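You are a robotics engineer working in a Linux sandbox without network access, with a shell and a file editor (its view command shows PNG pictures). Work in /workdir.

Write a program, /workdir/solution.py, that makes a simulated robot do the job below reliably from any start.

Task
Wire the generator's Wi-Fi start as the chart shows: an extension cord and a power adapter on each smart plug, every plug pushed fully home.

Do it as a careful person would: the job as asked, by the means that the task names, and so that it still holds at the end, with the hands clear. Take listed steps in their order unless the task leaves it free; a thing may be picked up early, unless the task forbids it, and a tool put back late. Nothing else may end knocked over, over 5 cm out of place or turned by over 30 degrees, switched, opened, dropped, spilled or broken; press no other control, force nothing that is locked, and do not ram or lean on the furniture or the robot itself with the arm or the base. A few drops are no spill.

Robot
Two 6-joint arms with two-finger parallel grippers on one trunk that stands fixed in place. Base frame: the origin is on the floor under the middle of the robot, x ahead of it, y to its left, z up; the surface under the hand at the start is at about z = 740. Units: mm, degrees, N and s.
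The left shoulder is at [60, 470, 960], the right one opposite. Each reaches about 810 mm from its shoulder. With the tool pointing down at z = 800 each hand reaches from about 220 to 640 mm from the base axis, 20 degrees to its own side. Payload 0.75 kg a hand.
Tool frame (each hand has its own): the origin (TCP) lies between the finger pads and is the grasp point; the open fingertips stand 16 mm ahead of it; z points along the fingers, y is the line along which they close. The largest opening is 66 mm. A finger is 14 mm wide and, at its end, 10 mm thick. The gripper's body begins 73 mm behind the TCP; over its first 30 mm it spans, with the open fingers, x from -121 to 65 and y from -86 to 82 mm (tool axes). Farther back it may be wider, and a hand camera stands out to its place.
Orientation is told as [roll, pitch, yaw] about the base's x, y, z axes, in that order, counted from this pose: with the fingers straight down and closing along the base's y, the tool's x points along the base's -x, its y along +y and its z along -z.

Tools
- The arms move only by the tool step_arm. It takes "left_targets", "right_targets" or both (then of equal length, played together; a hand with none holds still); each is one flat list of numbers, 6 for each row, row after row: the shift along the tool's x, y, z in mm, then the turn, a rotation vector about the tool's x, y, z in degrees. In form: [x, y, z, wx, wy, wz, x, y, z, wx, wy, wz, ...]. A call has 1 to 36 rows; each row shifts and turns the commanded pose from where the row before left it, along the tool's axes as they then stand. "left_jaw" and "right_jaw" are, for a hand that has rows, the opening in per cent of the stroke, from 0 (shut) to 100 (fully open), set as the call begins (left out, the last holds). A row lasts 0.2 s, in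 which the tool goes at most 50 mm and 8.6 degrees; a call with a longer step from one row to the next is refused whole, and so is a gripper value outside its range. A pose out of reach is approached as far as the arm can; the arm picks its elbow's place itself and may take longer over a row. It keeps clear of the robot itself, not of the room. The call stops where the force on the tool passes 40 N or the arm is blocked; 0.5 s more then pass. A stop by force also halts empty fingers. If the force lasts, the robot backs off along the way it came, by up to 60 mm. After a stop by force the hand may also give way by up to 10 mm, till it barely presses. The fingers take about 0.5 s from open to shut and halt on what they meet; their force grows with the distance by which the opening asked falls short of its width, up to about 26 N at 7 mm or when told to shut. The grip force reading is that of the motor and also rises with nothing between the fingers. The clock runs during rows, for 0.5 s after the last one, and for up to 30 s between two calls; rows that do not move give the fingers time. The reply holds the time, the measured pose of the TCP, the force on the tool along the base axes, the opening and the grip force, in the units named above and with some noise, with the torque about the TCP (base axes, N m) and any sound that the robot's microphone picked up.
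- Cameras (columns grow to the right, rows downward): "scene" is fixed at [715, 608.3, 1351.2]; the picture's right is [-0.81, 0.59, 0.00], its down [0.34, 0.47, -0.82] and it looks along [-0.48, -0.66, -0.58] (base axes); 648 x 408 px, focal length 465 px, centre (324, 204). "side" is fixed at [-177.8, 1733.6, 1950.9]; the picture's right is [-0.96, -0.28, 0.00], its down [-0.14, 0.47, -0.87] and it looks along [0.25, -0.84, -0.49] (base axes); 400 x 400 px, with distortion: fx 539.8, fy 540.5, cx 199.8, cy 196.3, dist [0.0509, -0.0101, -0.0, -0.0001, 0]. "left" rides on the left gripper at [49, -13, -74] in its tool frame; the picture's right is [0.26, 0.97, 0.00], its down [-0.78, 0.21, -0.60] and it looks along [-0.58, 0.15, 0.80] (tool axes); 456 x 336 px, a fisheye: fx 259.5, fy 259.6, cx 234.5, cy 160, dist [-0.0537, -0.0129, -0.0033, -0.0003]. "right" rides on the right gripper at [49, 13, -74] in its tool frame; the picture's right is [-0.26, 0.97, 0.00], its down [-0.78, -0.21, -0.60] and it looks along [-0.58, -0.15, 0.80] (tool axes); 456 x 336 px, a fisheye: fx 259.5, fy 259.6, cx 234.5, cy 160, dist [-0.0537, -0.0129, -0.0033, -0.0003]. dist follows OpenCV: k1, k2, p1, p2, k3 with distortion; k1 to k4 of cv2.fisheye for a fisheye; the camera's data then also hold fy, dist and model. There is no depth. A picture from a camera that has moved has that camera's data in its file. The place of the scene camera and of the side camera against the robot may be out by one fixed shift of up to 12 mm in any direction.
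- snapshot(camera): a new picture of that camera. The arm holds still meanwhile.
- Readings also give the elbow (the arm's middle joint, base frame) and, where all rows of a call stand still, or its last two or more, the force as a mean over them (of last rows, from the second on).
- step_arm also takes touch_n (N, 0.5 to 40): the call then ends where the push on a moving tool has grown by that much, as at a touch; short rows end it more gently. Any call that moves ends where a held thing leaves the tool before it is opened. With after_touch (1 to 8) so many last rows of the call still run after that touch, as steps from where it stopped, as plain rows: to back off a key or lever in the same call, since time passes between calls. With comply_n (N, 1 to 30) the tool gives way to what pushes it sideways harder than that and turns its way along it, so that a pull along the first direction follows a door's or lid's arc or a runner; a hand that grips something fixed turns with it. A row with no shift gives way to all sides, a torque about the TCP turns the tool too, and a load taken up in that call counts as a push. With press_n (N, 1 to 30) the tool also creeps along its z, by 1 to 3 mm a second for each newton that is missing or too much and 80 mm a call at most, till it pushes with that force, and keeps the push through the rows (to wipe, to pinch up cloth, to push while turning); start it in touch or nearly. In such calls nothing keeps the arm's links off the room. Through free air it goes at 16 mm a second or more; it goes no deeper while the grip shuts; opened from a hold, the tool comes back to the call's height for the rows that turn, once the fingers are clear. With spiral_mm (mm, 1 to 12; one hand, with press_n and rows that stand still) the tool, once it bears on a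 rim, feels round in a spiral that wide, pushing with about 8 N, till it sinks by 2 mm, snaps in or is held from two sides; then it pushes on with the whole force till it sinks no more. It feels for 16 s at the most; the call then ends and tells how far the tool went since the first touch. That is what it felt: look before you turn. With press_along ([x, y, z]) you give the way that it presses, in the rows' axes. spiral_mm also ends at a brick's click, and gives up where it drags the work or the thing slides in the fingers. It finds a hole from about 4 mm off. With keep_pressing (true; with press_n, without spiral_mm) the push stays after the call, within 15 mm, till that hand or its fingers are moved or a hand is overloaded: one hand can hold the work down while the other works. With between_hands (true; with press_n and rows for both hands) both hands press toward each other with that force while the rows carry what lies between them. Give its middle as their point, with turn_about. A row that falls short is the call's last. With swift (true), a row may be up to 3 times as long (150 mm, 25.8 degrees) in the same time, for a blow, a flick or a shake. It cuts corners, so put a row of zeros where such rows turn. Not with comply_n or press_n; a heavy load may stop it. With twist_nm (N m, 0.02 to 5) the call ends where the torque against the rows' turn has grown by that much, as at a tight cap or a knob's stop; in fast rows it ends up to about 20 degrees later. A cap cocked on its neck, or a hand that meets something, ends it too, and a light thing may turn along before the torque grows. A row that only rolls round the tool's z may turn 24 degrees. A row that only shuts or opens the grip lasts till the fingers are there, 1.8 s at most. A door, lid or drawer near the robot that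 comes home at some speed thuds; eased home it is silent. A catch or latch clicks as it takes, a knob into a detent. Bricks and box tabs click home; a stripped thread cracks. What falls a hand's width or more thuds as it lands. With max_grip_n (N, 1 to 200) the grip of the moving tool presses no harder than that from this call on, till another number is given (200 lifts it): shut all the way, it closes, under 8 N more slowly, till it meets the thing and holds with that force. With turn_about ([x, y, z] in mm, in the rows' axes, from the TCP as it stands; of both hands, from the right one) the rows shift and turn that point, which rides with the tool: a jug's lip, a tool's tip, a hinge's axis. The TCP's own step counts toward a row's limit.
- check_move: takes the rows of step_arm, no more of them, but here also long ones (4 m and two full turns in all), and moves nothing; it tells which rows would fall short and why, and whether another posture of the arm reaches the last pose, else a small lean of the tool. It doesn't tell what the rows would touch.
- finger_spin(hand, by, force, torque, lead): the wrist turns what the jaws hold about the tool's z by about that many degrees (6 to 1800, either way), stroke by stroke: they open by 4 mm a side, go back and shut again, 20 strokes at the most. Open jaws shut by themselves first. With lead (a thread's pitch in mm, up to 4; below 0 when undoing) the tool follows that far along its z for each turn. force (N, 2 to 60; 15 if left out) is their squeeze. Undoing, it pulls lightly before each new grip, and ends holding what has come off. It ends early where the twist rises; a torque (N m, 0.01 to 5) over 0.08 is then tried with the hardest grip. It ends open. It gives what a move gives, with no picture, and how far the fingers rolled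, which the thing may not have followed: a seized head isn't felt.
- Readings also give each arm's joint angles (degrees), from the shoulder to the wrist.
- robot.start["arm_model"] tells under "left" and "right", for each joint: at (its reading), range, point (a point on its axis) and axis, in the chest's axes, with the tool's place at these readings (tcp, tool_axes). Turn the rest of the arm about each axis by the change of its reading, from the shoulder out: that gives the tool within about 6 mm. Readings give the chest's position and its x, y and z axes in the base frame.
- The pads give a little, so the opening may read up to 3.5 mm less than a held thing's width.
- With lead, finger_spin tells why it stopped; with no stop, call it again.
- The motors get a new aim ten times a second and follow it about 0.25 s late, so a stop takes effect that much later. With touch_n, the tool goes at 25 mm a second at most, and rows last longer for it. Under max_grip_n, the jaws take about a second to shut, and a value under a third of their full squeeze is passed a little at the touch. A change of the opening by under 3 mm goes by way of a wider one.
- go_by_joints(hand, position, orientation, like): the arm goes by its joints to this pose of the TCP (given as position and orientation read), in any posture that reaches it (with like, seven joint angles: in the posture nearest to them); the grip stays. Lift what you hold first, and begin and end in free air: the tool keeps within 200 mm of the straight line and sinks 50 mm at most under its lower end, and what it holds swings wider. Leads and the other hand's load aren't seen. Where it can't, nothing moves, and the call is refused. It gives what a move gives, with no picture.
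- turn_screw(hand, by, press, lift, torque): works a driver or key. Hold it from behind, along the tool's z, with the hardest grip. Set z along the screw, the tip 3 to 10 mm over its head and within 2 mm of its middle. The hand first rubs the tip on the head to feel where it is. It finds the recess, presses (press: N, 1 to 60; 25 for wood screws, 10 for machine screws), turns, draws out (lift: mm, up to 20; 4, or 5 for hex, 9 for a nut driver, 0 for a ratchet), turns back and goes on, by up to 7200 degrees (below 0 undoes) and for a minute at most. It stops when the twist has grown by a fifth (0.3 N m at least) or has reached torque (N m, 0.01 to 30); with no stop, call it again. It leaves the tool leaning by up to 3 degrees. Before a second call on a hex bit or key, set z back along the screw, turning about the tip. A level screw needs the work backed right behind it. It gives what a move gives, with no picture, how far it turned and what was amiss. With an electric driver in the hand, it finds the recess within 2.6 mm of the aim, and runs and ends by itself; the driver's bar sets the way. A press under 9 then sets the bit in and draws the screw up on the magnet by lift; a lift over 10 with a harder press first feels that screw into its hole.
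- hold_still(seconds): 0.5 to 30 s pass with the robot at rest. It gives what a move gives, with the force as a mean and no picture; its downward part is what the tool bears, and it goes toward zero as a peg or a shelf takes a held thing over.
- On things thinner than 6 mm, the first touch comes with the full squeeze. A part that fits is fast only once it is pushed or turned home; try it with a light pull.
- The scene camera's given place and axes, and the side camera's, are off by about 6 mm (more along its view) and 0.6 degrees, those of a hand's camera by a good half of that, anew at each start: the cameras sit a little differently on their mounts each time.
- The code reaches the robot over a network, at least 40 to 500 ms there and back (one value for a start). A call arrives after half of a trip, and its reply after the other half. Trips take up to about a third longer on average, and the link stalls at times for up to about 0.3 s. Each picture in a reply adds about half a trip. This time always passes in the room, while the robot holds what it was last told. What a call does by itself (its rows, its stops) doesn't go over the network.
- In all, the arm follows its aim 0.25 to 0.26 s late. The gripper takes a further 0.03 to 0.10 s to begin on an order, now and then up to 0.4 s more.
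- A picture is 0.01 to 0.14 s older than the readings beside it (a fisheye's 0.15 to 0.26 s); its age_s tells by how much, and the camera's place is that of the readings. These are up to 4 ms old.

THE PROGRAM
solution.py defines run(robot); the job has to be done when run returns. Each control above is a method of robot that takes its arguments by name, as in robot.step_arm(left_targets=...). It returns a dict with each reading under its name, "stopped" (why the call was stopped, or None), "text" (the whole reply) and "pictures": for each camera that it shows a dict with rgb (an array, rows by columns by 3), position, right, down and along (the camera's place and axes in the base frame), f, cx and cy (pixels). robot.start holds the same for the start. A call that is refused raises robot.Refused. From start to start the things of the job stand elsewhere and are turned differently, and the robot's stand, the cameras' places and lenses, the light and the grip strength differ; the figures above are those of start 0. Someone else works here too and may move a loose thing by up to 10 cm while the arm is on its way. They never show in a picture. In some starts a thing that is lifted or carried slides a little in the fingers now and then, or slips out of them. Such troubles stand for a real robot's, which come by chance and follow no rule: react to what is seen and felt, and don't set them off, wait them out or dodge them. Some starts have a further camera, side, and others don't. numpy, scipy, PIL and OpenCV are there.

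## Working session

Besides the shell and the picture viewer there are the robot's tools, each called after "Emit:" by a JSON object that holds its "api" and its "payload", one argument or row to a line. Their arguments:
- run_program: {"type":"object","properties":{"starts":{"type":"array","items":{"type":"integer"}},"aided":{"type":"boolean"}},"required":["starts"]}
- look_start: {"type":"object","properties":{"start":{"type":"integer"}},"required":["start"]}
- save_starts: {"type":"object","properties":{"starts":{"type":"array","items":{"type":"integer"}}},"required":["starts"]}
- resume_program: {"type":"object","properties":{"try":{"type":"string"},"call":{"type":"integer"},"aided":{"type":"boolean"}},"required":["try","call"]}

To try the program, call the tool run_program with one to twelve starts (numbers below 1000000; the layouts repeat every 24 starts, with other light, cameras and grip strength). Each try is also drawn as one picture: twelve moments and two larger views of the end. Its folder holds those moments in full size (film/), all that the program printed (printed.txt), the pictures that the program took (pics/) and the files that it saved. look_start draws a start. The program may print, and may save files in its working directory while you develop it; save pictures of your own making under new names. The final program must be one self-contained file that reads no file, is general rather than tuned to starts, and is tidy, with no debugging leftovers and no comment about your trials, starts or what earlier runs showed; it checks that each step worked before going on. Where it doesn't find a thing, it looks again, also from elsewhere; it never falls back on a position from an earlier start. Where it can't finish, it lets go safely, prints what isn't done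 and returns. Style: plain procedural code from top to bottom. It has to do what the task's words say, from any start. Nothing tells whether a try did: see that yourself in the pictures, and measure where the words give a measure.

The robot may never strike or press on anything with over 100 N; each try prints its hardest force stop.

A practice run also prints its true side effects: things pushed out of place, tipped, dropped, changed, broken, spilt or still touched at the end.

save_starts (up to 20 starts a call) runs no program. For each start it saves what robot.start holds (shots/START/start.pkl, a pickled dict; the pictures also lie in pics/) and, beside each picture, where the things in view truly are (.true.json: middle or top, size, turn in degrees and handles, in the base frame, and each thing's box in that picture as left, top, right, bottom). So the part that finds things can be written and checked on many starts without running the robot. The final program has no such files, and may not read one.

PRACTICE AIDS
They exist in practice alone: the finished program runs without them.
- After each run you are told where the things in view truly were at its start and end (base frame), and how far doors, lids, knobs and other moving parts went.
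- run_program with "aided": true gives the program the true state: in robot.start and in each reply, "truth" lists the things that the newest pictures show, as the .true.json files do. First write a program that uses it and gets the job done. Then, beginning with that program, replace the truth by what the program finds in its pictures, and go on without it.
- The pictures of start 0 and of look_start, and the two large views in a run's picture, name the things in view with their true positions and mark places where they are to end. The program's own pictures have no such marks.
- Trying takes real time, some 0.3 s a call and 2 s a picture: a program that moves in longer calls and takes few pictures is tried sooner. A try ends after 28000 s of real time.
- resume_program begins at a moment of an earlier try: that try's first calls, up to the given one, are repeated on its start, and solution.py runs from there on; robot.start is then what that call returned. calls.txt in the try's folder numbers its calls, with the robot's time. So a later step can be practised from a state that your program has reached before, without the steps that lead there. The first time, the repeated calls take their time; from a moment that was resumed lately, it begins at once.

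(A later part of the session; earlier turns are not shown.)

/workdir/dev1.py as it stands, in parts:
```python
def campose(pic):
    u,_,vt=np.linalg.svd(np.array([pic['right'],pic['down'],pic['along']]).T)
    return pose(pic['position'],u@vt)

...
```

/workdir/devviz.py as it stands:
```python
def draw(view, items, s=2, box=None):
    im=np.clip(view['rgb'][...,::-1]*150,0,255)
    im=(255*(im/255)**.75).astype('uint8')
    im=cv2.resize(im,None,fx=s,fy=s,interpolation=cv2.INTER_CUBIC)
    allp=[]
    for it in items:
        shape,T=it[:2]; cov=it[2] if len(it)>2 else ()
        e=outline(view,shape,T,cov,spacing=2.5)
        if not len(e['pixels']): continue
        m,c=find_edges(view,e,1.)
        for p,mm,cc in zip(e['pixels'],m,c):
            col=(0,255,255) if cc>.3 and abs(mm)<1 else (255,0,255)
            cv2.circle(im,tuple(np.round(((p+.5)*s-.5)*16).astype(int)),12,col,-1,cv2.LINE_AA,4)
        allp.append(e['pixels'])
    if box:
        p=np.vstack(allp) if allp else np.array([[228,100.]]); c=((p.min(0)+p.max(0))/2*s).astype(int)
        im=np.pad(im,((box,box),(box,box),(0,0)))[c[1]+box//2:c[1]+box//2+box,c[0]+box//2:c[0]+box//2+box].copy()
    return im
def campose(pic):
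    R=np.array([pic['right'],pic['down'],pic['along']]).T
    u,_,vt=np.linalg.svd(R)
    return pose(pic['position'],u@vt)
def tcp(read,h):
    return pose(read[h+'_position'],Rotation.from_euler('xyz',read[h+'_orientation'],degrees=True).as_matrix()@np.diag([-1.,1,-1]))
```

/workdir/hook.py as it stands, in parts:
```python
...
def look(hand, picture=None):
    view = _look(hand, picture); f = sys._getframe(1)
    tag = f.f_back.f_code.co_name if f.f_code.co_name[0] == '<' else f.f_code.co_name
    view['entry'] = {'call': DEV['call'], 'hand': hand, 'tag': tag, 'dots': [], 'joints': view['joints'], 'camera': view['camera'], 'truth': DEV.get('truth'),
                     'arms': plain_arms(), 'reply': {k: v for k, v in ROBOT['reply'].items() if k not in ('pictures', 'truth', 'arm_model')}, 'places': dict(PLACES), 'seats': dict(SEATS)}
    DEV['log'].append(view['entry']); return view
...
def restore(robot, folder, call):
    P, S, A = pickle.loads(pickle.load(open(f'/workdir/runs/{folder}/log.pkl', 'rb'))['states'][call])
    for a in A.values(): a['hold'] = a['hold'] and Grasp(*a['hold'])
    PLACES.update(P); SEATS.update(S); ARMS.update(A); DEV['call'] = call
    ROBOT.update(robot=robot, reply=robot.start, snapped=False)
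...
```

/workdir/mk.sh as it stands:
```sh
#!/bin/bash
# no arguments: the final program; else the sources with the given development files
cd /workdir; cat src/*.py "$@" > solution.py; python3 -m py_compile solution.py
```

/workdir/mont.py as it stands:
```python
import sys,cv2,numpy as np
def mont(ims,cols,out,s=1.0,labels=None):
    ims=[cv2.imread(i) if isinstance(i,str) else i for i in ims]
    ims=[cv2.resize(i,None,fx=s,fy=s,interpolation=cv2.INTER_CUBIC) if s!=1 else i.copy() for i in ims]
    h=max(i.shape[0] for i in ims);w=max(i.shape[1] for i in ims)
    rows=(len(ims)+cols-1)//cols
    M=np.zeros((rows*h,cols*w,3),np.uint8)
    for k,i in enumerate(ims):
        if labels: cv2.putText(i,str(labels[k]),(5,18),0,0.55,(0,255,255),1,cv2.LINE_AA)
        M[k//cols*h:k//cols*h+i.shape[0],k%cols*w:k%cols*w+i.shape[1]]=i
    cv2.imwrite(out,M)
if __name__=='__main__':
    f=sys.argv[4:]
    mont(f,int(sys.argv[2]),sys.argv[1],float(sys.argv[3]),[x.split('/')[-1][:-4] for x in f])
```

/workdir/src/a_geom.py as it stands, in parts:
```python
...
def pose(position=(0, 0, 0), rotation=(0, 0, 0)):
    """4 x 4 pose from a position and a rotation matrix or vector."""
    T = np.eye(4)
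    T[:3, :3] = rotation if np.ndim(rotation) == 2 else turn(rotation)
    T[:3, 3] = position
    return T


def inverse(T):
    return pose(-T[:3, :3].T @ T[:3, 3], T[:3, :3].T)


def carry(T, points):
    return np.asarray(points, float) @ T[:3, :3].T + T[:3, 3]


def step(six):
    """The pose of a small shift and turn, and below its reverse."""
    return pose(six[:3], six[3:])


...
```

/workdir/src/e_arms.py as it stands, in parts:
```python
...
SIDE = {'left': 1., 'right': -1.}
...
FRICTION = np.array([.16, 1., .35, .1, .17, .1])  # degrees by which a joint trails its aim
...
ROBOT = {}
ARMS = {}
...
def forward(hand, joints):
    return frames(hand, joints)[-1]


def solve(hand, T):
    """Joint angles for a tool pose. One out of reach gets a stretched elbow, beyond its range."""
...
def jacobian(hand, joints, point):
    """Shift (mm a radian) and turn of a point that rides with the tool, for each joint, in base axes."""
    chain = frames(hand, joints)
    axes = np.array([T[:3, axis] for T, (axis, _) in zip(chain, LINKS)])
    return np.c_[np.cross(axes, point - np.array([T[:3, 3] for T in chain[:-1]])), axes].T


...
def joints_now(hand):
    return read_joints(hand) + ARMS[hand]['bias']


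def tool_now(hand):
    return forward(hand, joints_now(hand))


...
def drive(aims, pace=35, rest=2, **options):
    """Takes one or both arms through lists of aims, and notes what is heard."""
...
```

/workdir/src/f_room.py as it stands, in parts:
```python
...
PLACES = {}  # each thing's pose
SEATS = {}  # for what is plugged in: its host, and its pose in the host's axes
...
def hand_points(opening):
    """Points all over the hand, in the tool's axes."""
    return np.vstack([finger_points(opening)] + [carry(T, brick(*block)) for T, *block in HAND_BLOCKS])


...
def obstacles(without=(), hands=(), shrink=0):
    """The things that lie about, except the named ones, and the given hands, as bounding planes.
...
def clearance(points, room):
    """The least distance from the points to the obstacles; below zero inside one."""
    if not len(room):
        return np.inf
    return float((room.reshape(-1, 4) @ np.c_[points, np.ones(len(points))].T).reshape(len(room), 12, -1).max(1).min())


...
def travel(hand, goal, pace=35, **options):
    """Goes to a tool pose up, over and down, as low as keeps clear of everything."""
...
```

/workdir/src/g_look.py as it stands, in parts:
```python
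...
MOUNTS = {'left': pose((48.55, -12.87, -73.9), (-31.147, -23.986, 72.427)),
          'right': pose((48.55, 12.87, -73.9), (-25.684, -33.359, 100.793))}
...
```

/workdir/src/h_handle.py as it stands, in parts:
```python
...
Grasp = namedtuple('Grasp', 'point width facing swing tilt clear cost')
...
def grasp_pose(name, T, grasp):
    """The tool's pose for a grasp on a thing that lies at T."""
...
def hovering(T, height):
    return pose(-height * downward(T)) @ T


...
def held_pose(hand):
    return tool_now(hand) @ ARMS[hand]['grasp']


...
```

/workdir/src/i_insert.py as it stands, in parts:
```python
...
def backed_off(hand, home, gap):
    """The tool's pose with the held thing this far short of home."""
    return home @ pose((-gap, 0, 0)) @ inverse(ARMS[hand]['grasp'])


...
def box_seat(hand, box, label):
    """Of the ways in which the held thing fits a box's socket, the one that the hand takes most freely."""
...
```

Emit:
{"api": "run_program", "payload": {
  "starts": [0,2]
}}

```text
start 0: the program ran to its end; ended at 332 s after 123 calls; force stops 0; side effects: none; picture: runs/024_start0/film.png
truly, at the start (base frame, mm): short orange extension cord middle [344.0, 224.0, 749.0]; short orange cord socket middle [392.0, 80.0, 750.0], turned -149.0 degrees; short orange cord plug middle [452.0, 105.0, 751.0], turned -149.0 degrees; short green extension cord middle [305.0, 222.0, 748.0]; short green cord socket middle [265.0, 74.0, 750.0], turned 175.0 degrees; short green cord plug middle [314.0, 63.0, 753.0], turned 172.0 degrees; adapter lead middle [453.0, -323.0, 743.0]; power adapter middle [432.0, -165.0, 755.0], turned 17.0 degrees; barrel plug middle [493.0, -144.0, 746.0], turned 17.0 degrees; adapter lead middle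 [246.0, -427.0, 742.0]; power adapter middle [286.0, -256.0, 755.0], turned -24.0 degrees; barrel plug middle [345.0, -279.0, 746.0], turned -24.0 degrees; green taped smart plug middle [419.0, -11.0, 755.0], turned 168.0 degrees; red taped smart plug middle [520.0, -49.0, 755.0], turned -172.0 degrees; wiring chart middle [710.0, -22.0, 873.0], turned -95.0 degrees
truly, at the end (base frame, mm): short orange extension cord middle [344.0, 224.0, 749.0]; short orange cord socket middle [392.0, 80.0, 750.0], turned -149.0 degrees; short orange cord plug middle [452.0, 105.0, 751.0], turned -149.0 degrees; short green extension cord middle [305.0, 222.0, 748.0]; short green cord socket middle [265.0, 74.0, 750.0], turned 175.0 degrees; short green cord plug middle [314.0, 63.0, 753.0], turned 172.0 degrees; adapter lead middle [493.0, -364.0, 768.0]; power adapter middle [432.0, -165.0, 755.0], turned 17.0 degrees; barrel plug middle [550.0, -289.0, 791.0], turned 59.0 degrees; adapter lead middle [414.0, -425.0, 758.0]; power adapter middle [286.0, -256.0, 755.0], turned -24.0 degrees; barrel plug middle [550.0, -351.0, 792.0], turned 151.0 degrees; green taped smart plug middle [419.0, -11.0, 755.0], turned 168.0 degrees; red taped smart plug middle [520.0, -49.0, 755.0], turned -172.0 degrees

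start 2: the program ran to its end; ended at 166 s after 52 calls; force stops 0; side effects: none; picture: runs/024_start2/film.png
truly, at the start (base frame, mm): short orange extension cord middle [518.0, 210.0, 744.0]; short orange cord socket middle [453.0, 93.0, 750.0], turned 140.0 degrees; short orange cord plug middle [494.0, 49.0, 750.0], turned 140.0 degrees; short green extension cord middle [289.0, 232.0, 745.0]; short green cord socket middle [294.0, 80.0, 750.0], turned -167.0 degrees; short green cord plug middle [355.0, 86.0, 750.0], turned -167.0 degrees; adapter lead middle [451.0, -388.0, 743.0]; power adapter middle [461.0, -213.0, 755.0], turned -14.0 degrees; barrel plug middle [524.0, -226.0, 746.0], turned -14.0 degrees; adapter lead middle [315.0, -476.0, 743.0]; power adapter middle [320.0, -301.0, 755.0], turned -12.0 degrees; barrel plug middle [383.0, -312.0, 746.0], turned -12.0 degrees; green taped smart plug middle [410.0, -43.0, 755.0], turned -164.0 degrees; red taped smart plug middle [530.0, -61.0, 755.0], turned -170.0 degrees
truly, at the end (base frame, mm): short orange extension cord middle [518.0, 210.0, 744.0]; short orange cord socket middle [453.0, 93.0, 750.0], turned 140.0 degrees; short orange cord plug middle [494.0, 49.0, 750.0], turned 140.0 degrees; short green extension cord middle [289.0, 232.0, 745.0]; short green cord socket middle [294.0, 80.0, 750.0], turned -167.0 degrees; short green cord plug middle [355.0, 86.0, 750.0], turned -167.0 degrees; adapter lead middle [451.0, -388.0, 743.0]; power adapter middle [461.0, -213.0, 755.0], turned -14.0 degrees; barrel plug middle [524.0, -226.0, 746.0], turned -14.0 degrees; adapter lead middle [462.0, -457.0, 760.0]; power adapter middle [320.0, -301.0, 755.0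], turned -12.0 degrees; barrel plug middle [601.0, -351.0, 791.0], turned 62.0 degrees; red taped smart plug middle [530.0, -61.0, 755.0], turned -170.0 degrees; green taped smart plug middle [410.0, -43.0, 755.0], turned -164.0 degrees; wiring chart middle [747.0, -88.0, 873.0], turned -75.0 degrees
Traceback (most recent call last):
  File "solution.py", line 1571, in g
    try: f(Spy(robot))
         ~^^^^^^^^^^^^
  File "solution.py", line 1581, in run
    plug_into_box('STOP barrel','relay','STOP')
    ~~~~~~~~~~~~~^^^^^^^^^^^^^^^^^^^^^^^^^^^^^^
  File "solution.py", line 1507, in g
    r = f(*a, **k)
  File "solution.py", line 1427, in plug_into_box
    pick(hand, name)
    ~~~~^^^^^^^^^^^^
  File "solution.py", line 1507, in g
    r = f(*a, **k)
  File "solution.py", line 1298, in pick
    take(hand, name, within_reach(hand, name, facing), True)
    ~~~~^^^^^^^^^^^^^^^^^^^^^^^^^^^^^^^^^^^^^^^^^^^^^^^^^^^^
  File "solution.py", line 1507, in g
    r = f(*a, **k)
  File "solution.py", line 1200, in take
    raise Trouble(f'something is in the way at the {name}')
<run_path>.Trouble: something is in the way at the STOP barrel
```

```bash
cd /workdir; tail -n +7 runs/024_start0/trace.txt | cut -c1-170 | grep -v "sight \|fit m"; tail -n +7 runs/024_start2/trace.txt | cut -c1-170
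```

```text
  36   170   checkpoint
  36   170  plug_into_box START barrel relay START
  36   170   pick right START barrel
  36   170    within_reach right START barrel 0
  36   170     find right START barrel
  38   186    take right START barrel G((-12, 0) f0 s10 t35) True
  41   193     run_up miss [ 3.3  0.9 -1.7 -0.3  0.4 -0.5]
  43   196     run_up miss [ 0.8  0.6 -0.7 -0.2  0.1 -0. ]
  47   201     opening 11.8
  47   201    check_grasp right
  48   201     pads [-17.4   0.    3.9] lean 35
  48   201    checkpoint
  49   208   insert right relay [  0. -31.   0.]/-120
  49   208    check_grasp right
  50   208     pads [-18.2   0.2   3.7] lean 35
  52   210    pair [0.87, 0.8] dX [-0.4 -1.7  0.5 -0.8  1.  -0.5] slip [-0.   0.1  0.2  0.1 -0.2  0.2]
  52   210    tips [-5.1 -2.9 -0.6] ang [-0.5  0.8 -0.3]
  52   210    enter right relay [  0. -31.   0.]/-120 [ 547. -326.  778.]/-1
  53   214     run_up miss [ 1.8  2.3  1.1 -0.5  0.1  0.3]
  54   214     pair [0.89, 0.79] dX [-0.1 -0.4  0.1 -0.   0.1 -0. ] slip [ 0.   0.  -0.1 -0.1  0.  -0. ]
  54   214     tips [-1.2 -2.7 -0.1] ang [-0.2 -0.  -0.5]
  55   217     run_up miss [ 0.6  0.1 -0.  -0.2  0.1  0.1]
  56   217     pair [0.9, 0.73] dX [-0.1  0.1  0.   0.1  0.1 -0.1] slip [ 0.   0.  -0.1 -0.  -0.   0.2]
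  56   217     tips [-1.  -0.   0.5] ang [-0.2 -0.2 -0.1]
  58   219     pair [0.9, 0.74] dX [ 0.6 -0.1 -0.3 -0.1 -0.2  0.1] slip [ 0.  -0.1  0.   0.1  0.1 -0.4]
  58   219     tips [-0.1  0.1  0.1] ang [ 0.2 -0.  -0.5]
  59   223     run_up miss [ 0.2  0.3  0.2 -0.   0.1  0.2]
  60   223     pair [0.9, 0.75] dX [-0.2  0.2  0.1 -0.1 -0.  -0. ] slip [-0.  0.  0.  0.  0. -0.]
  60   223     tips [-1.1 -0.   0.1] ang [ 0.1  0.  -0.2]
  62   225     pair [0.89, 0.76] dX [-0.1 -0.2 -0.2  0.   0.1  0.1] slip [-0. -0. -0. -0. -0. -0.]
  62   225     tips [ 1.6 -0.1  0. ] ang [ 0.   0.  -0.2]
  62   225    push_home right relay [  0. -31.   0.]/-120 [ 547. -326.  778.]/-1
  63   228         r p[ 541.1 -365.9  807. ] F[-2.1 -0.5  6.1] o11.8
  64   229         r p[ 541.2 -365.9  805.4] F[0.1 0.7 9.5] o11.8
  65   229     TEXT ['heard: snap']
  65   231         r p[ 540.9 -366.2  801.4] F[3.5 1.4 9.1] o11.7
  66   233         r p[ 540.9 -366.   801.5] F[-1.1 -1.6  0.2] o11.7
  67   233    pair [0.9, 0.77] dX [-0.2 -0.3  0.2  0.1  0.1 -0. ] slip [-0.   0.1  0.   0.  -0.1  0.1]
  67   233    tips [ 8.2 -0.2 -0.1] ang [ 0.3 -0.4 -0.1]
  67   233    checkpoint
  67   233   let_go right
  69   237   checkpoint
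  69   237  plug_into_box STOP barrel relay STOP
  69   237   pick right STOP barrel
  69   237    within_reach right STOP barrel 0
  69   237     find right STOP barrel
  71   244    take right STOP barrel G((-12, 0) f0 s0 t29) True
  74   252     run_up miss [-0.4  3.4 -1.5 -0.7 -0.2 -0.3]
  76   255     run_up miss [-1.  -0.7  0.4  0.2 -0.2  0.1]
  80   260     opening 11.8
  80   260    check_grasp right
  81   260     pads [-15.   -0.    5.1] lean 30
  81   260    checkpoint
  82   268   insert right relay [ 0. 31.  0.]/150
  82   268    check_grasp right
  83   268     pads [-14.8  -0.1   6.7] lean 29
  85   270    pair [0.96, 0.93] dX [-1.   1.9 -0.4  0.7  0.1  0.7] slip [ 0.  -0.1  0.  -0.1 -0.4 -0.1]
  85   270    tips [-8.4  3.3 -2.2] ang [0.8 0.3 1.1]
  85   270    enter right relay [ 0. 31.  0.]/150 [ 545. -324.  777.]/-0
  86   273     run_up miss [-0.6 -1.6  0.8  0.6  0.2 -0.1]
  87   273     pair [0.95, 0.93] dX [ 0.1  0.3 -0.1  0.  -0.   0. ] slip [ 0.   0.   0.   0.  -0.   0.1]
  87   273     tips [-3.8  2.1 -1. ] ang [ 0.5 -0.2  0.4]
  88   276     run_up miss [-0.3 -0.2 -0.5  0.1 -0.  -0.2]
  89   276     pair [0.95, 0.94] dX [ 0.1 -0.1 -0.  -0.  -0.  -0. ] slip [ 0.   0.   0.  -0.  -0.1  0.1]
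  89   276     tips [-2.1  0.3  0.5] ang [-0.1 -0.   0.2]
  91   279     pair [0.95, 0.91] dX [ 0.1  0.   0.1  0.  -0.1 -0.1] slip [ 0.  0.  0.  0. -0.  0.]
  91   279     tips [ 0.3 -0.9 -0.4] ang [-0.1  0.2  0.1]
  92   282     run_up miss [-2.   0.2  0.3 -0.3 -0.3  0.3]
  93   282     pair [0.95, 0.94] dX [-0.2  0.1  0.2  0.1 -0.1  0.1] slip [-0.  -0.   0.  -0.   0.   0.1]
  93   282     tips [-2.9 -0.5 -1.7] ang [-0.   0.3 -0.3]
  94   285     run_up miss [ 0.3  0.6 -0.6 -0.2 -0.1 -0.1]
  95   285     pair [0.95, 0.94] dX [ 0.  -0.2 -0.  -0.1 -0.1 -0. ] slip [ 0.  -0.   0.   0.  -0.1 -0. ]
  95   285     tips [-1.6 -0.8  0.8] ang [-0.2  0.  -0. ]
  96   288     run_up miss [ 0.8 -1.3  0.2  0.4  0.4 -0.1]
  97   288     pair [0.96, 0.93] dX [ 0.4  0.   0.  -0.   0.1  0. ] slip [-0.  -0.   0.   0.   0.  -0.1]
  97   288     tips [-0.6  1.8  0.6] ang [ 0.3 -0.3  0.2]
  98   292     run_up miss [ 1.1 -0.7 -0.3 -0.  -0.1 -0. ]
  99   292     pair [0.95, 0.93] dX [-0.2  0.  -0.2 -0.  -0.1  0. ] slip [-0. -0.  0.  0. -0. -0.]
  99   292     tips [-0.8  0.6  0.5] ang [0. 0. 0.]
 101   294     pair [0.95, 0.9] dX [ 0.3  0.2 -0.4  0.3  0.1  0.1] slip [-0.1  0.   0.1 -0.   0.2  0.2]
 101   294     tips [ 1.2  0.1 -0.8] ang [0.1 0.4 0.1]
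 102   297     run_up miss [-1.   0.8  0.2  0.  -0.   0.1]
 103   297     pair [0.95, 0.94] dX [-0.2 -0.3  0.5 -0.2  0.1  0.1] slip [ 0.1  0.  -0.   0.1  0.  -0.2]
 103   297     tips [-1.9 -1.2  0. ] ang [ 0.1  0.1 -0.2]
 104   301     run_up miss [ 0.7 -0.4 -0.1  0.   0.1 -0. ]
 105   301     pair [0.96, 0.94] dX [ 0.3  0.1 -0.1 -0.   0.3  0.1] slip [-0.  -0.1  0.1  0.1  0.2 -0.2]
 105   301     tips [-1.   0.6  1.4] ang [ 0.1  0.1 -0.2]
 107   303     pair [0.93, 0.91] dX [ 0.  -0.1 -0.4  0.3  0.2  0.1] slip [-0.1 -0.   0.2  0.2  0.4  0.2]
 107   303     tips [0.9 0.  0.8] ang [ 0.3  0.7 -0.1]
 108   306     run_up miss [ 0.2  1.5 -0.3 -0.2  0.1  0.1]
 109   306     pair [0.93, 0.94] dX [ 0.1 -0.1 -0.   0.3  0.1  0. ] slip [-0.  -0.   0.1  0.   0.4  0. ]
 109   306     tips [-1.3 -1.7 -0.2] ang [-0.1  0.1  0. ]
 110   310     run_up miss [-0.8 -2.1  0.5  0.2 -0.2 -0.1]
 111   310     pair [0.94, 0.93] dX [-0.   0.1 -0.2  0.1  0.   0.2] slip [-0.   0.1 -0.1  0.  -0.   0.2]
 111   310     tips [-2.2  2.3 -1.9] ang [0.3 0.3 0.3]
 112   313     run_up miss [-0.1  0.3 -1.  -0.   0.2  0.1]
 113   313     pair [0.95, 0.92] dX [-0.   0.1  0.2  0.1 -0.   0. ] slip [-0.   0.  -0.   0.1  0.1  0.1]
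 113   313     tips [-1.8 -0.3 -0. ] ang [ 0.  -0.2  0. ]
 115   315     pair [0.93, 0.93] dX [-0.1 -0.2 -0.4  0.1  0.1  0. ] slip [-0.   0.   0.1  0.1  0.1  0. ]
 115   315     tips [1.6 0.1 0.3] ang [ 0.2 -0.   0.1]
 115   315    push_home right relay [ 0. 31.  0.]/150 [ 546. -325.  777.]/-0
 116   317         r p[ 534.7 -287.   801.7] F[-2.2 -1.9  7.9] o11.8
 117   319         r p[ 534.7 -287.   800.1] F[-0.9 -0.9 11.6] o11.8
 118   319     TEXT ['heard: snap']
 118   320         r p[ 534.5 -287.   796.3] F[ 2.7 -0.8 11.9] o11.8
 119   323         r p[ 534.5 -287.1  796.7] F[ 1.6  0.7 -0.8] o11.8
 120   323    pair [0.95, 0.87] dX [ 0.1  0.3  0.3 -0.1  0.  -0.1] slip [ 0.   0.  -0.1  0.1 -0.   0. ]
 120   323    tips [8.5 0.3 0.3] ang [ 0.2 -0.4 -0.3]
 120   323    checkpoint
 120   323   let_go right
 122   327   checkpoint
 122   327  park right
 123   332  end: real 366 s, cpu 130 s
  18    90   pick right START barrel
  18    90    within_reach right START barrel 0
  18    90     find right START barrel
  20   103    take right START barrel G((-12, 0) f0 s10 t35) True
  21   107     sight right START barrel 30 0.55
  22   107      fit m0.93 sh1.00 d [ 0.5 -0.4  0.4  2.9  0.1 -0.1]
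  23   110     run_up miss [ 1.6 -0.7 -0.6 -0.   0.2 -0.1]
  23   110     sight right START barrel 6 0.55
  24   110      fit m0.87 sh1.00 d [-0.1 -0.2 -0.4  0.5  0.4  0.3]
  27   116     opening 11.8
  27   116    check_grasp right
  28   116     fit m0.88 sh0.54 d [ 1.4  0.  -0.5  1.2  0.1  0.8]
  28   116     fit m0.75 sh0.50 d [ 2.6  0.3  1.6 -1.5 -1.4  2.3]
  28   116     fit m0.77 sh0.59 d [-0.3 -0.4 -1.3  2.5  4.5 -0.5]
  28   116     pads [-17.3   0.3   6.1] lean 35
  28   116    checkpoint
  29   123   insert right relay [  0. -31.   0.]/150
  29   123    check_grasp right
  30   123     fit m0.76 sh0.59 d [ 0.1  0.1 -0.5  0.1 -1.  -0.4]
  30   123     fit m0.68 sh0.55 d [ 1.8  0.5  0.8 -1.  -2.4  1.2]
  30   123     fit m0.66 sh0.59 d [-1.7 -0.5 -1.   2.1  3.7 -1.9]
  30   123     pads [-17.3   0.2   7. ] lean 34
  32   126    fit m0.78 sh0.47 d [ 1.7  1.   1.6 -0.1 -0.1 -0.1]
  32   126    pair [0.94, 0.78] dX [1.5 1.2 1.7 0.2 0.  0.1] slip [-0.   0.  -0.   0.2  0.2  0.1]
  32   126    tips [-5.1  1.7  1.7] ang [ 0.1 -0.4  0.3]
  32   126    enter right relay [  0. -31.   0.]/150 [ 608. -315.  780.]/0
  33   129     run_up miss [-0.1  0.4  0.5 -0.1  0.1  0.2]
  34   129     pair [0.94, 0.78] dX [-0.1  0.  -0.1  0.2  0.2  0.1] slip [-0.   0.  -0.   0.2  0.3  0.1]
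  34   129     tips [-3.4 -0.6 -0.5] ang [ 0.1  0.2 -0.1]
  36   132     pair [0.93, 0.78] dX [ 0.2 -0.2  0.   0.3  0.1 -0.1] slip [-0.   0.  -0.  -0.2  0.1  0.1]
  36   132     tips [ 1.5  0.2 -0.4] ang [0.1 0.3 0. ]
  36   132    push_home right relay [  0. -31.   0.]/150 [ 608. -316.  780.]/0
  37   135         r p[ 596.5 -341.   807.1] F[ 0.1 -1.6  7.2] o11.9
  38   137         r p[ 596.3 -341.2  803.9] F[3.9 0.3 9.4] o11.9
  39   137     TEXT ['heard: snap']
  39   139         r p[ 596.6 -341.2  802.2] F[-0.6 -1.5 14.8] o11.9
  40   141         r p[ 596.5 -340.9  802. ] F[2.5 0.7 1.3] o11.9
  41   141    pair [0.94, 0.81] dX [-0.1 -0.   0.   0.   0.3 -0. ] slip [-0.1 -0.1 -0.  -0.1  0.2 -0.1]
  41   141    tips [ 8.1  0.4 -0.2] ang [-0.1 -0.3  0.5]
  41   141    checkpoint
  41   141   let_go right
  43   146   checkpoint
  43   146  plug_into_box STOP barrel relay STOP
  43   146   pick right STOP barrel
  43   146    within_reach right STOP barrel 0
  43   146     find right STOP barrel
  47   155    take right STOP barrel G((-12, 0) f0 s0 t32) True
  48   160     sight right STOP barrel 30 0.55
  49   160      fit m0.93 sh1.00 d [ 1.3 -0.  -0.4  3.3  0.1 -0.2]
  50   164     run_up miss [-0.1  0.4 -0.9  0.1 -0.  -0.1]
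  50   164     sight right STOP barrel 6 0.55
  51   164      fit m0.89 sh1.00 d [ 0.2  0.2 -0.2  0.8  0.1  0.2]
  52   166     TROUBLE something is in the way at the STOP barrel
  52   166  end: real 159 s, cpu 69 s
```

```bash
cd /workdir; python3 show.py 024_start2 '[28,32,34,36,41,45,47,49,51]' 1; cp runs/024_start2/film/11* v/b.png; head -8 runs/024_start0/trace.txt | cut -c1-700
```

```text
   0     0  survey .
   8    44   park left
  17    78   park right
  26   128   park left
  35   162   park right
  36   170   True [-0.5 -0.3  0.   0.6 -0.  -0.2] [ 0.1 -0.   0.  -1.7  1.5  0.1] chart [612. -12. 740.]/-6 green socket [262.  46. 751.]/-96 green plug [309.  44. 753.]/-98 orange socket [403.  56. 751.]/-59 orange plug [459.  87. 749.]/-59 green smart plug [424.  -2. 756.]/77 red smart plug [522. -40. 757.]/97 START adapter [ 289. -243.  756.]/66 STOP adapter [ 425. -152.  754.]/107 START barrel [ 347. -269.  748.]/66 STOP barrel [ 486. -134.  744.]/107 outlet [547. 198. 778.]/-0 relay [ 547. -324.  778.]/-0
  36   170   checkpoint
  36   170  plug_into_box START barrel relay START
```

View /workdir/v/a.png

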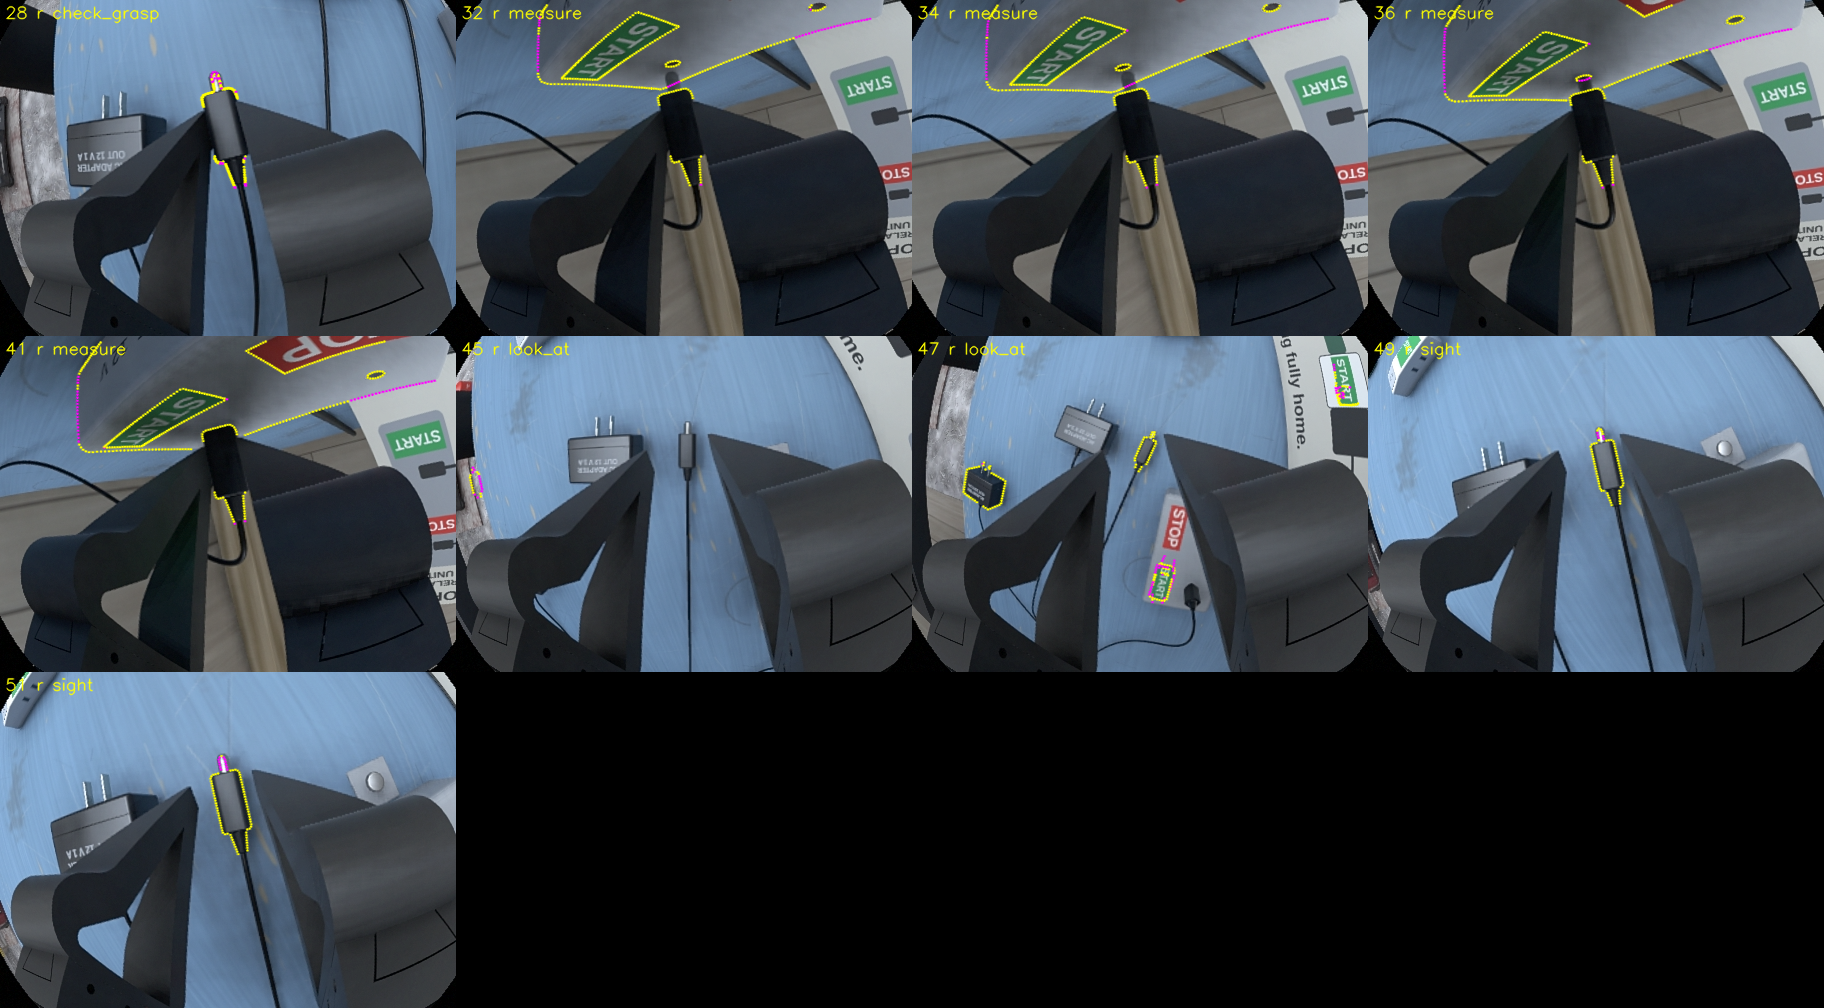

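View /workdir/v/b.png

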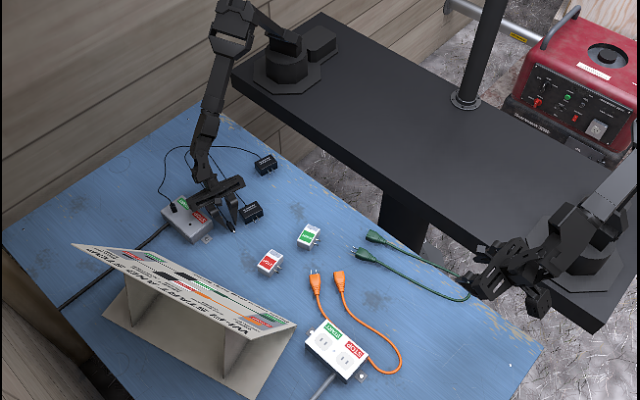

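```bash
cd /workdir; cat >> off.py <<'E'
def runlog(run):
    d=glob.glob('/workdir/runs/'+run)[0]; L=pickle.load(open(d+'/log.pkl','rb'))['log']
    F={h:sorted(glob.glob(f'{d}/pics/*_{h}.png'),key=lambda f:int(f.split('/')[-1].split('_')[0]))[L[0]['tag']!='begin' and glob.glob(f'{d}/pics/000_{h}.png')!=[]:] for h in SIDE}
    for l in L: l['file']=F[l['hand']].pop(0) if F[l['hand']] else None
    return L
def picture(l):
    p=json.load(open(l['file'][:-3]+'json')); p['rgb']=cv2.imread(l['file'])[...,::-1]; return p
def revisit(l,arms=True):
    ROBOT['reply']=l['reply']
    if arms:
        ARMS.update(pickle.loads(pickle.dumps(l['arms']))); PLACES.clear(); PLACES.update(l['places']); SEATS.clear(); SEATS.update(l['seats'])
        for a in ARMS.values(): a['hold']=a['hold'] and Grasp(*a['hold'])
    return look(l['hand'],picture(l))
E
cat > a1.py <<'E'
exec(open('off.py').read())
L=runlog('024_start0')
for l in L:
    if l['tag']=='measure' and l['call']>84:
        a=l['arms']['right']; print(l['call'],'q',l['joints'],'aim-q',a['aim']-l['joints'],'lead',a['lead'].ravel())
l=[l for l in L if l['call']==89][0]; revisit(l); T=tool_now('right'); print(solve('right',pose((0,0,-1))@T)-solve('right',T)); print(np.radians(jacobian('right',joints_now('right'),held_pose('right')[:3,3])[:3]))
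L=runlog('024_start2'); l=L[-1]; revisit(l)
g=Grasp((-12,0),12.6,0,0,32,1.5,0); T=grasp_pose('STOP barrel',PLACES['STOP barrel'],g); print(T[:3,3],PLACES['relay'][:3,3],PLACES['STOP barrel'][:3,3])
P=carry(T,hand_points(33)); room=obstacles(['STOP barrel']); 
for n,r in zip([n for n in PLACES if n!='STOP barrel'],room): print(n,round(clearance(P,r[None]),1),end='; ')
print(solve('right',T),solve('right',hovering(T,15)),l['arms']['right']['lead'])
E
python3 a1.py
```

```text
85 q [ 39.8   40.82  11.72 -83.32  54.97 134.83] aim-q [ 0.31  0.69 -0.2  -0.16  0.03  0.5 ] lead [-0.15 -1.54 -0.02  0.13 -0.26 -0.36  0.2   0.62  0.61  0.56  0.07 -0.03]
87 q [ 39.77  41.13  11.97 -83.87  54.09 136.11] aim-q [ 0.36  0.64  0.16 -0.54 -0.44  0.65] lead [-0.09 -1.53  0.11 -0.37 -0.4  -0.11  0.32  0.63  0.68  0.31  0.01  0.48]
89 q [ 39.99  41.41  12.07 -84.58  54.   136.84] aim-q [ 0.28  0.7   0.1  -0.49 -0.5   0.75] lead [-0.11 -1.51  0.1  -0.46 -0.48 -0.    0.29  0.68  0.68  0.26 -0.03  0.68]
91 q [ 40.    42.02  11.67 -85.01  54.18 137.41] aim-q [ 0.27  0.96  0.29 -0.51 -0.72  0.98] lead [-0.11 -1.51  0.1  -0.46 -0.48 -0.    0.29  0.68  0.68  0.26 -0.03  0.68]
93 q [ 39.83  41.43  12.08 -85.31  54.03 137.82] aim-q [ 0.41  0.82 -0.04  0.15 -0.45  0.09] lead [-0.06 -1.46 -0.   -0.   -0.46 -0.23  0.38  0.79  0.62  0.49 -0.02  0.24]
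95 q [ 40.08  41.49  12.15 -85.04  54.01 137.54] aim-q [ 0.27  0.77 -0.06  0.2  -0.48  0.11] lead [-0.1  -1.46 -0.05  0.15 -0.47 -0.27  0.3   0.78  0.6   0.57 -0.03  0.14]
97 q [ 39.92  41.51  12.01 -84.18  54.05 136.81] aim-q [ 0.35  0.8   0.03 -0.58 -0.46  0.8 ] lead [-0.08 -1.45  0.01 -0.4  -0.46 -0.03  0.34  0.79  0.63  0.29 -0.03  0.64]
99 q [ 40.02  41.6   12.21 -85.03  54.09 137.64] aim-q [ 0.26  0.75 -0.23 -0.16 -0.52  0.23] lead [-0.11 -1.47 -0.17 -0.22 -0.5  -0.18  0.28  0.76  0.54  0.38 -0.05  0.33]
101 q [ 39.92  42.14  11.87 -85.44  54.14 138.08] aim-q [ 0.37  0.89 -0.06 -0.1  -0.6   0.41] lead [-0.11 -1.47 -0.17 -0.22 -0.5  -0.18  0.28  0.76  0.54  0.38 -0.05  0.33]
103 q [ 39.93  41.47  11.93 -84.78  53.82 137.32] aim-q [ 0.33  0.75  0.06 -0.32 -0.52  0.54] lead [-0.09 -1.47  0.   -0.29 -0.51 -0.1   0.32  0.75  0.63  0.35 -0.05  0.49]
105 q [ 39.98  41.34  12.31 -84.69  53.72 137.25] aim-q [ 0.3   0.78 -0.09 -0.4  -0.43  0.5 ] lead [-0.1  -1.46 -0.06 -0.38 -0.45 -0.1   0.31  0.77  0.59  0.3  -0.02  0.49]
107 q [ 39.98  41.83  12.04 -84.95  53.9  137.73] aim-q [ 0.31  1.    0.02 -0.5  -0.63  0.67] lead [-0.1  -1.46 -0.06 -0.38 -0.45 -0.1   0.31  0.77  0.59  0.3  -0.02  0.49]
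109 q [ 39.6   41.2   11.92 -84.43  52.84 136.49] aim-q [ 0.25  0.75  0.1  -0.43 -0.27  0.52] lead [-0.12 -1.47  0.06 -0.42 -0.32 -0.09  0.26  0.75  0.66  0.28  0.05  0.51]
111 q [ 39.31  40.92  12.47 -84.65  52.93 136.63] aim-q [ 0.38  0.84 -0.23 -0.17 -0.54  0.39] lead [-0.07 -1.44 -0.16 -0.23 -0.49 -0.14  0.35  0.82  0.55  0.38 -0.04  0.42]
113 q [ 39.46  40.75  12.39 -84.33  52.38 136.48] aim-q [ 0.28  1.   -0.19 -0.52 -0.36  0.62] lead [-0.1  -1.37 -0.18 -0.45 -0.39 -0.06  0.3   0.95  0.53  0.27  0.01  0.57]
115 q [ 39.48  41.27  12.37 -84.62  52.4  137.13] aim-q [ 0.27  1.3  -0.36 -0.68 -0.42  0.76] lead [-0.1  -1.37 -0.18 -0.45 -0.39 -0.06  0.3   0.95  0.53  0.27  0.01  0.57]
120 q [ 39.42  42.16  12.11 -84.88  52.11 138.02] aim-q [ 0.08 -0.21  0.3  -0.38 -0.34  0.47] lead [-0.1  -1.37 -0.18 -0.45 -0.39 -0.06  0.3   0.95  0.53  0.27  0.01  0.57]
[ 0.    0.15 -0.04 -0.08 -0.01  0.14]
[[-3.08 -2.3  -4.77 -2.11 -0.04  0.09]
 [ 8.47 -1.93 -4.01 -1.35 -3.02  0.15]
 [ 0.   -8.47 -4.22 -1.84  2.41 -0.  ]]
[ 527.69 -226.86  759.58] [ 608.03 -315.68  779.73] [ 532.19 -207.69  747.14]
chart 112.9; green plug 282.4; green socket 298.7; orange socket 200.4; orange plug 156.3; green smart plug 151.7; red smart plug 109.7; START adapter 69.1; STOP adapter 4.6; START barrel 18.6; outlet 340.9; relay 1.3; [17.58 43.21  0.68 46.78 38.4  85.21] [17.62 41.29  0.84 45.22 39.61 87.26] [[-0.06 -1.6  -0.15 -0.09 -0.38 -0.  ]
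 [ 0.23  0.49  0.55  0.06  0.02  0.08]]
```

```bash
cd /workdir; cat > a1.py <<'E'
exec(open('off.py').read())
L=runlog('024_start0'); D=[]
for l in L:
    if l['tag']=='measure' and l['call']>84:
        r=l['reply']; q=np.delete(r['right_joint angles'],2); p=picture(l); C=campose(p); Tc=C@inverse(MOUNTS['right']); qc=solve('right',Tc)
        a=l['arms']['right']
        print(l['call'],'read-solved',q-l['joints'],'cam-solved',qc-l['joints'],'aim-read',a['aim']-q, r['right_orientation'])
print(L[-1]['reply']['text'])
E
python3 a1.py
```

```text
85 read-solved [ 0.    0.08 89.78  0.12  0.03 -0.23] cam-solved [-0.01  0.05 -0.18  0.16  0.01 -0.16] aim-read [  0.31   0.61 -89.98  -0.28  -0.     0.73] [-0.7, -59.1, -30.8]
87 read-solved [-0.07  0.07 89.83  0.07  0.01 -0.21] cam-solved [-0.06  0.08 -0.17  0.04  0.01 -0.07] aim-read [  0.43   0.57 -89.67  -0.61  -0.45   0.86] [0.8, -58.6, -31.8]
89 read-solved [ 0.01  0.09 89.83  0.08  0.   -0.14] cam-solved [-0.02  0.06 -0.17  0.08  0.03 -0.09] aim-read [  0.26   0.61 -89.73  -0.57  -0.51   0.89] [1.1, -58.8, -31.6]
91 read-solved [ 0.    0.08 89.93 -0.09 -0.08 -0.01] cam-solved [-0.1   0.03 -0.06 -0.11 -0.13  0.01] aim-read [  0.27   0.88 -89.64  -0.42  -0.64   0.99] [1.4, -59.1, -31.9]
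93 read-solved [-0.03  0.07 89.82  0.11 -0.03 -0.22] cam-solved [-0.06  0.08 -0.18  0.11 -0.05 -0.13] aim-read [  0.45   0.75 -89.86   0.04  -0.43   0.31] [2.4, -59.2, -32.8]
95 read-solved [-0.08  0.11 89.85  0.04 -0.11 -0.14] cam-solved [-0.06  0.02 -0.1   0.08 -0.09 -0.08] aim-read [  0.36   0.66 -89.91   0.16  -0.37   0.26] [1.8, -59.0, -32.1]
97 read-solved [-0.02  0.09 89.89 -0.02 -0.05 -0.01] cam-solved [-0.04  0.05 -0.01 -0.09 -0.03  0.14] aim-read [  0.38   0.7  -89.85  -0.56  -0.41   0.81] [1.1, -58.6, -32.0]
99 read-solved [-0.02  0.1  89.89  0.13 -0.09 -0.24] cam-solved [-0.08 -0.   -0.08  0.06 -0.07 -0.1 ] aim-read [  0.28   0.65 -90.12  -0.29  -0.43   0.46] [1.6, -59.0, -32.1]
101 read-solved [-0.02  0.06 89.93  0.14 -0.04 -0.18] cam-solved [-0.   -0.01 -0.1   0.14  0.03 -0.11] aim-read [  0.39   0.83 -89.99  -0.24  -0.55   0.59] [1.8, -59.2, -32.3]
103 read-solved [-0.03  0.13 89.87  0.08 -0.02 -0.12] cam-solved [-0.02  0.07 -0.15  0.08 -0.01 -0.07] aim-read [  0.36   0.62 -89.81  -0.4   -0.49   0.67] [2.1, -58.8, -32.5]
105 read-solved [ 0.02  0.16 89.89  0.09  0.08 -0.05] cam-solved [-0.01  0.1  -0.13  0.03  0.06  0.02] aim-read [  0.28   0.62 -89.98  -0.49  -0.51   0.54] [1.6, -58.6, -32.0]
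107 read-solved [-0.08  0.07 89.96 -0.05 -0.1  -0.03] cam-solved [-0.04  0.02 -0.02 -0.09 -0.06  0.07] aim-read [  0.39   0.93 -89.94  -0.46  -0.54   0.7 ] [1.8, -58.8, -32.3]
109 read-solved [-0.    0.1  89.88  0.13 -0.04 -0.19] cam-solved [-0.04 -0.02 -0.06  0.06 -0.06  0.02] aim-read [  0.25   0.65 -89.77  -0.56  -0.23   0.71] [2.0, -58.0, -32.0]
111 read-solved [-0.01  0.08 89.83  0.15  0.07 -0.13] cam-solved [ 0.02  0.04 -0.13  0.13  0.06 -0.05] aim-read [  0.39   0.77 -90.06  -0.32  -0.62   0.52] [1.6, -58.1, -31.9]
113 read-solved [-0.06  0.15 89.81  0.13 -0.08 -0.08] cam-solved [-0.01  0.09 -0.17  0.11  0.01 -0.09] aim-read [  0.34   0.85 -90.01  -0.65  -0.29   0.7 ] [2.3, -57.6, -32.2]
115 read-solved [ 0.02  0.13 89.83  0.12 -0.   -0.13] cam-solved [-0.05  0.09 -0.19  0.07 -0.01 -0.12] aim-read [  0.25   1.17 -90.19  -0.81  -0.42   0.89] [2.3, -57.6, -32.3]
120 read-solved [-0.12  0.04 89.89 -0.02 -0.11 -0.02] cam-solved [-0.07  0.01 -0.04 -0.05 -0.11  0.01] aim-read [  0.2   -0.25 -89.59  -0.36  -0.23   0.49] [2.7, -57.3, -32.8]
time: 322.8
left_position: [329.3, 330.7, 937.2]
left_orientation: [-1.4, 36.4, 90.2]
left_force: [-0.1, -0.1, 0.6]
left_mean force: [0.11, 0.11, 0.24]
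left_torque: [-0.02, 0.0, -0.03]
left_opening: 66.2
left_finger_force: 0.0
left_joint angles: [4.5, -8.2, 0.0, 132.2, 43.3, 59.3, 71.2]
left_elbow: [78.0, 467.9, 1264.7]
right_position: [531.7, -285.8, 790.7]
right_orientation: [2.7, -57.3, -32.8]
right_force: [1.6, 0.7, -0.8]
right_mean force: [0.33, 0.2, -0.07]
right_torque: [-0.06, -0.01, 0.02]
right_opening: 11.8
right_finger_force: 26.0
right_joint angles: [39.3, 42.2, 0.0, 102.0, -84.9, 52.0, 138.0]
right_elbow: [251.1, -312.0, 1139.6]
right joints allow a turn about the tool's z of: [30.0, -310.0]
chest position: [-0.1, -0.1, 960.0]
chest axes: [[1.0, 0.0, 0.0], [0.0, 1.0, 0.0], [0.0, 0.0, 1.0]]
```

```bash
cd /workdir; cat > t.py <<'E'
@developing
def run(robot):
    restore(robot,'024_start0',81); h='right'; rng=np.random.default_rng(0); R=[]
    seat=box_seat(h,'relay','STOP'); T0=backed_off(h,PLACES['relay']@seat,40); travel(h,T0,pace=25)
    mid=ARMS[h]['lead'].mean(0); q0=solve(h,T0)
    for j in (3,5):
        for d in np.r_[0:1.3:.2,1:-1.3:-.2,-1:.1:.2]:
            a=q0-ARMS[h]['bias']+mid+np.eye(6)[j]*d; drive({h:[a]},rest=0); R.append((f'j{j}',d,joints_now(h)-q0,None))
    rate=solve(h,pose((0,0,-1))@T0)-q0; way=np.sign(rate)
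    S={'A':(.4,(1,.7,.4,.15,0)),'B':(1.2,(1,.5,0)),'C':(1.2,(1,.6,.35,.2,.1,.04,0)),'E':(1.2,(1,0)),'F':(2.,(1,.8,.6,.4,.2,0))}
    for key in 'ABCEFD':
        for k in range(10):
            q=solve(h,T0@step(rng.normal(0,1,6)*[1,1,1,.3,.3,.3])); base=q-ARMS[h]['bias']+mid
            if key=='D': aims=[base+way*(FRICTION+.3)*s for s in (2,2,-1.6,-1.6,1.3,1.3,-1,-1,.8,.8,-.6,-.6,.4,-.2,0)]
            else:
                b,ts=S[key]; back=way*np.maximum(5*abs(rate),b)
                aims=[base-back-way*FRICTION]*2+[base+way*FRICTION-back*t for t in ts]
            drive({h:aims},pace=30); R.append((key,k,joints_now(h)-q,tool_now(h)[:3,3]-forward(h,q)[:3,3]))
    pickle.dump(R,open('exp.pkl','wb'))
E
./mk.sh hook.py t.py
```

```text
(no output)
```

Emit:
{"api": "resume_program", "payload": {
  "try": "024_start0",
  "call": 81
}}

```text
start 0: the program ran to its end; ended at 464 s after 111 calls; force stops 0; side effects: rig lead barrel is still touched; picture: runs/025_start0/film.png
truly, at the start (base frame, mm): short orange extension cord middle [344.0, 224.0, 749.0]; short orange cord socket middle [392.0, 80.0, 750.0], turned -149.0 degrees; short orange cord plug middle [452.0, 105.0, 751.0], turned -149.0 degrees; short green extension cord middle [305.0, 222.0, 748.0]; short green cord socket middle [265.0, 74.0, 750.0], turned 175.0 degrees; short green cord plug middle [314.0, 63.0, 753.0], turned 172.0 degrees; adapter lead middle [453.0, -323.0, 743.0]; power adapter middle [432.0, -165.0, 755.0], turned 17.0 degrees; barrel plug middle [493.0, -144.0, 746.0], turned 17.0 degrees; adapter lead middle [246.0, -427.0, 742.0]; power adapter middle [286.0, -256.0, 755.0], turned -24.0 degrees; barrel plug middle [345.0, -279.0, 746.0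], turned -24.0 degrees; green taped smart plug middle [419.0, -11.0, 755.0], turned 168.0 degrees; red taped smart plug middle [520.0, -49.0, 755.0], turned -172.0 degrees; wiring chart middle [710.0, -22.0, 873.0], turned -95.0 degrees
truly, at the end (base frame, mm): short orange extension cord middle [344.0, 224.0, 749.0]; short orange cord socket middle [392.0, 80.0, 750.0], turned -149.0 degrees; short orange cord plug middle [452.0, 105.0, 751.0], turned -149.0 degrees; short green extension cord middle [305.0, 222.0, 748.0]; short green cord socket middle [265.0, 74.0, 750.0], turned 175.0 degrees; short green cord plug middle [314.0, 63.0, 753.0], turned 172.0 degrees; adapter lead middle [494.0, -363.0, 774.0]; power adapter middle [432.0, -165.0, 755.0], turned 17.0 degrees; barrel plug middle [549.0, -291.0, 827.0], turned 58.0 degrees; adapter lead middle [413.0, -426.0, 758.0]; power adapter middle [286.0, -256.0, 755.0], turned -24.0 degrees; barrel plug middle [550.0, -351.0, 792.0], turned 151.0 degrees; red taped smart plug middle [520.0, -49.0, 755.0], turned -172.0 degrees; green taped smart plug middle [419.0, -11.0, 755.0], turned 168.0 degrees; wiring chart middle [710.0, -22.0, 873.0], turned -95.0 degrees
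```

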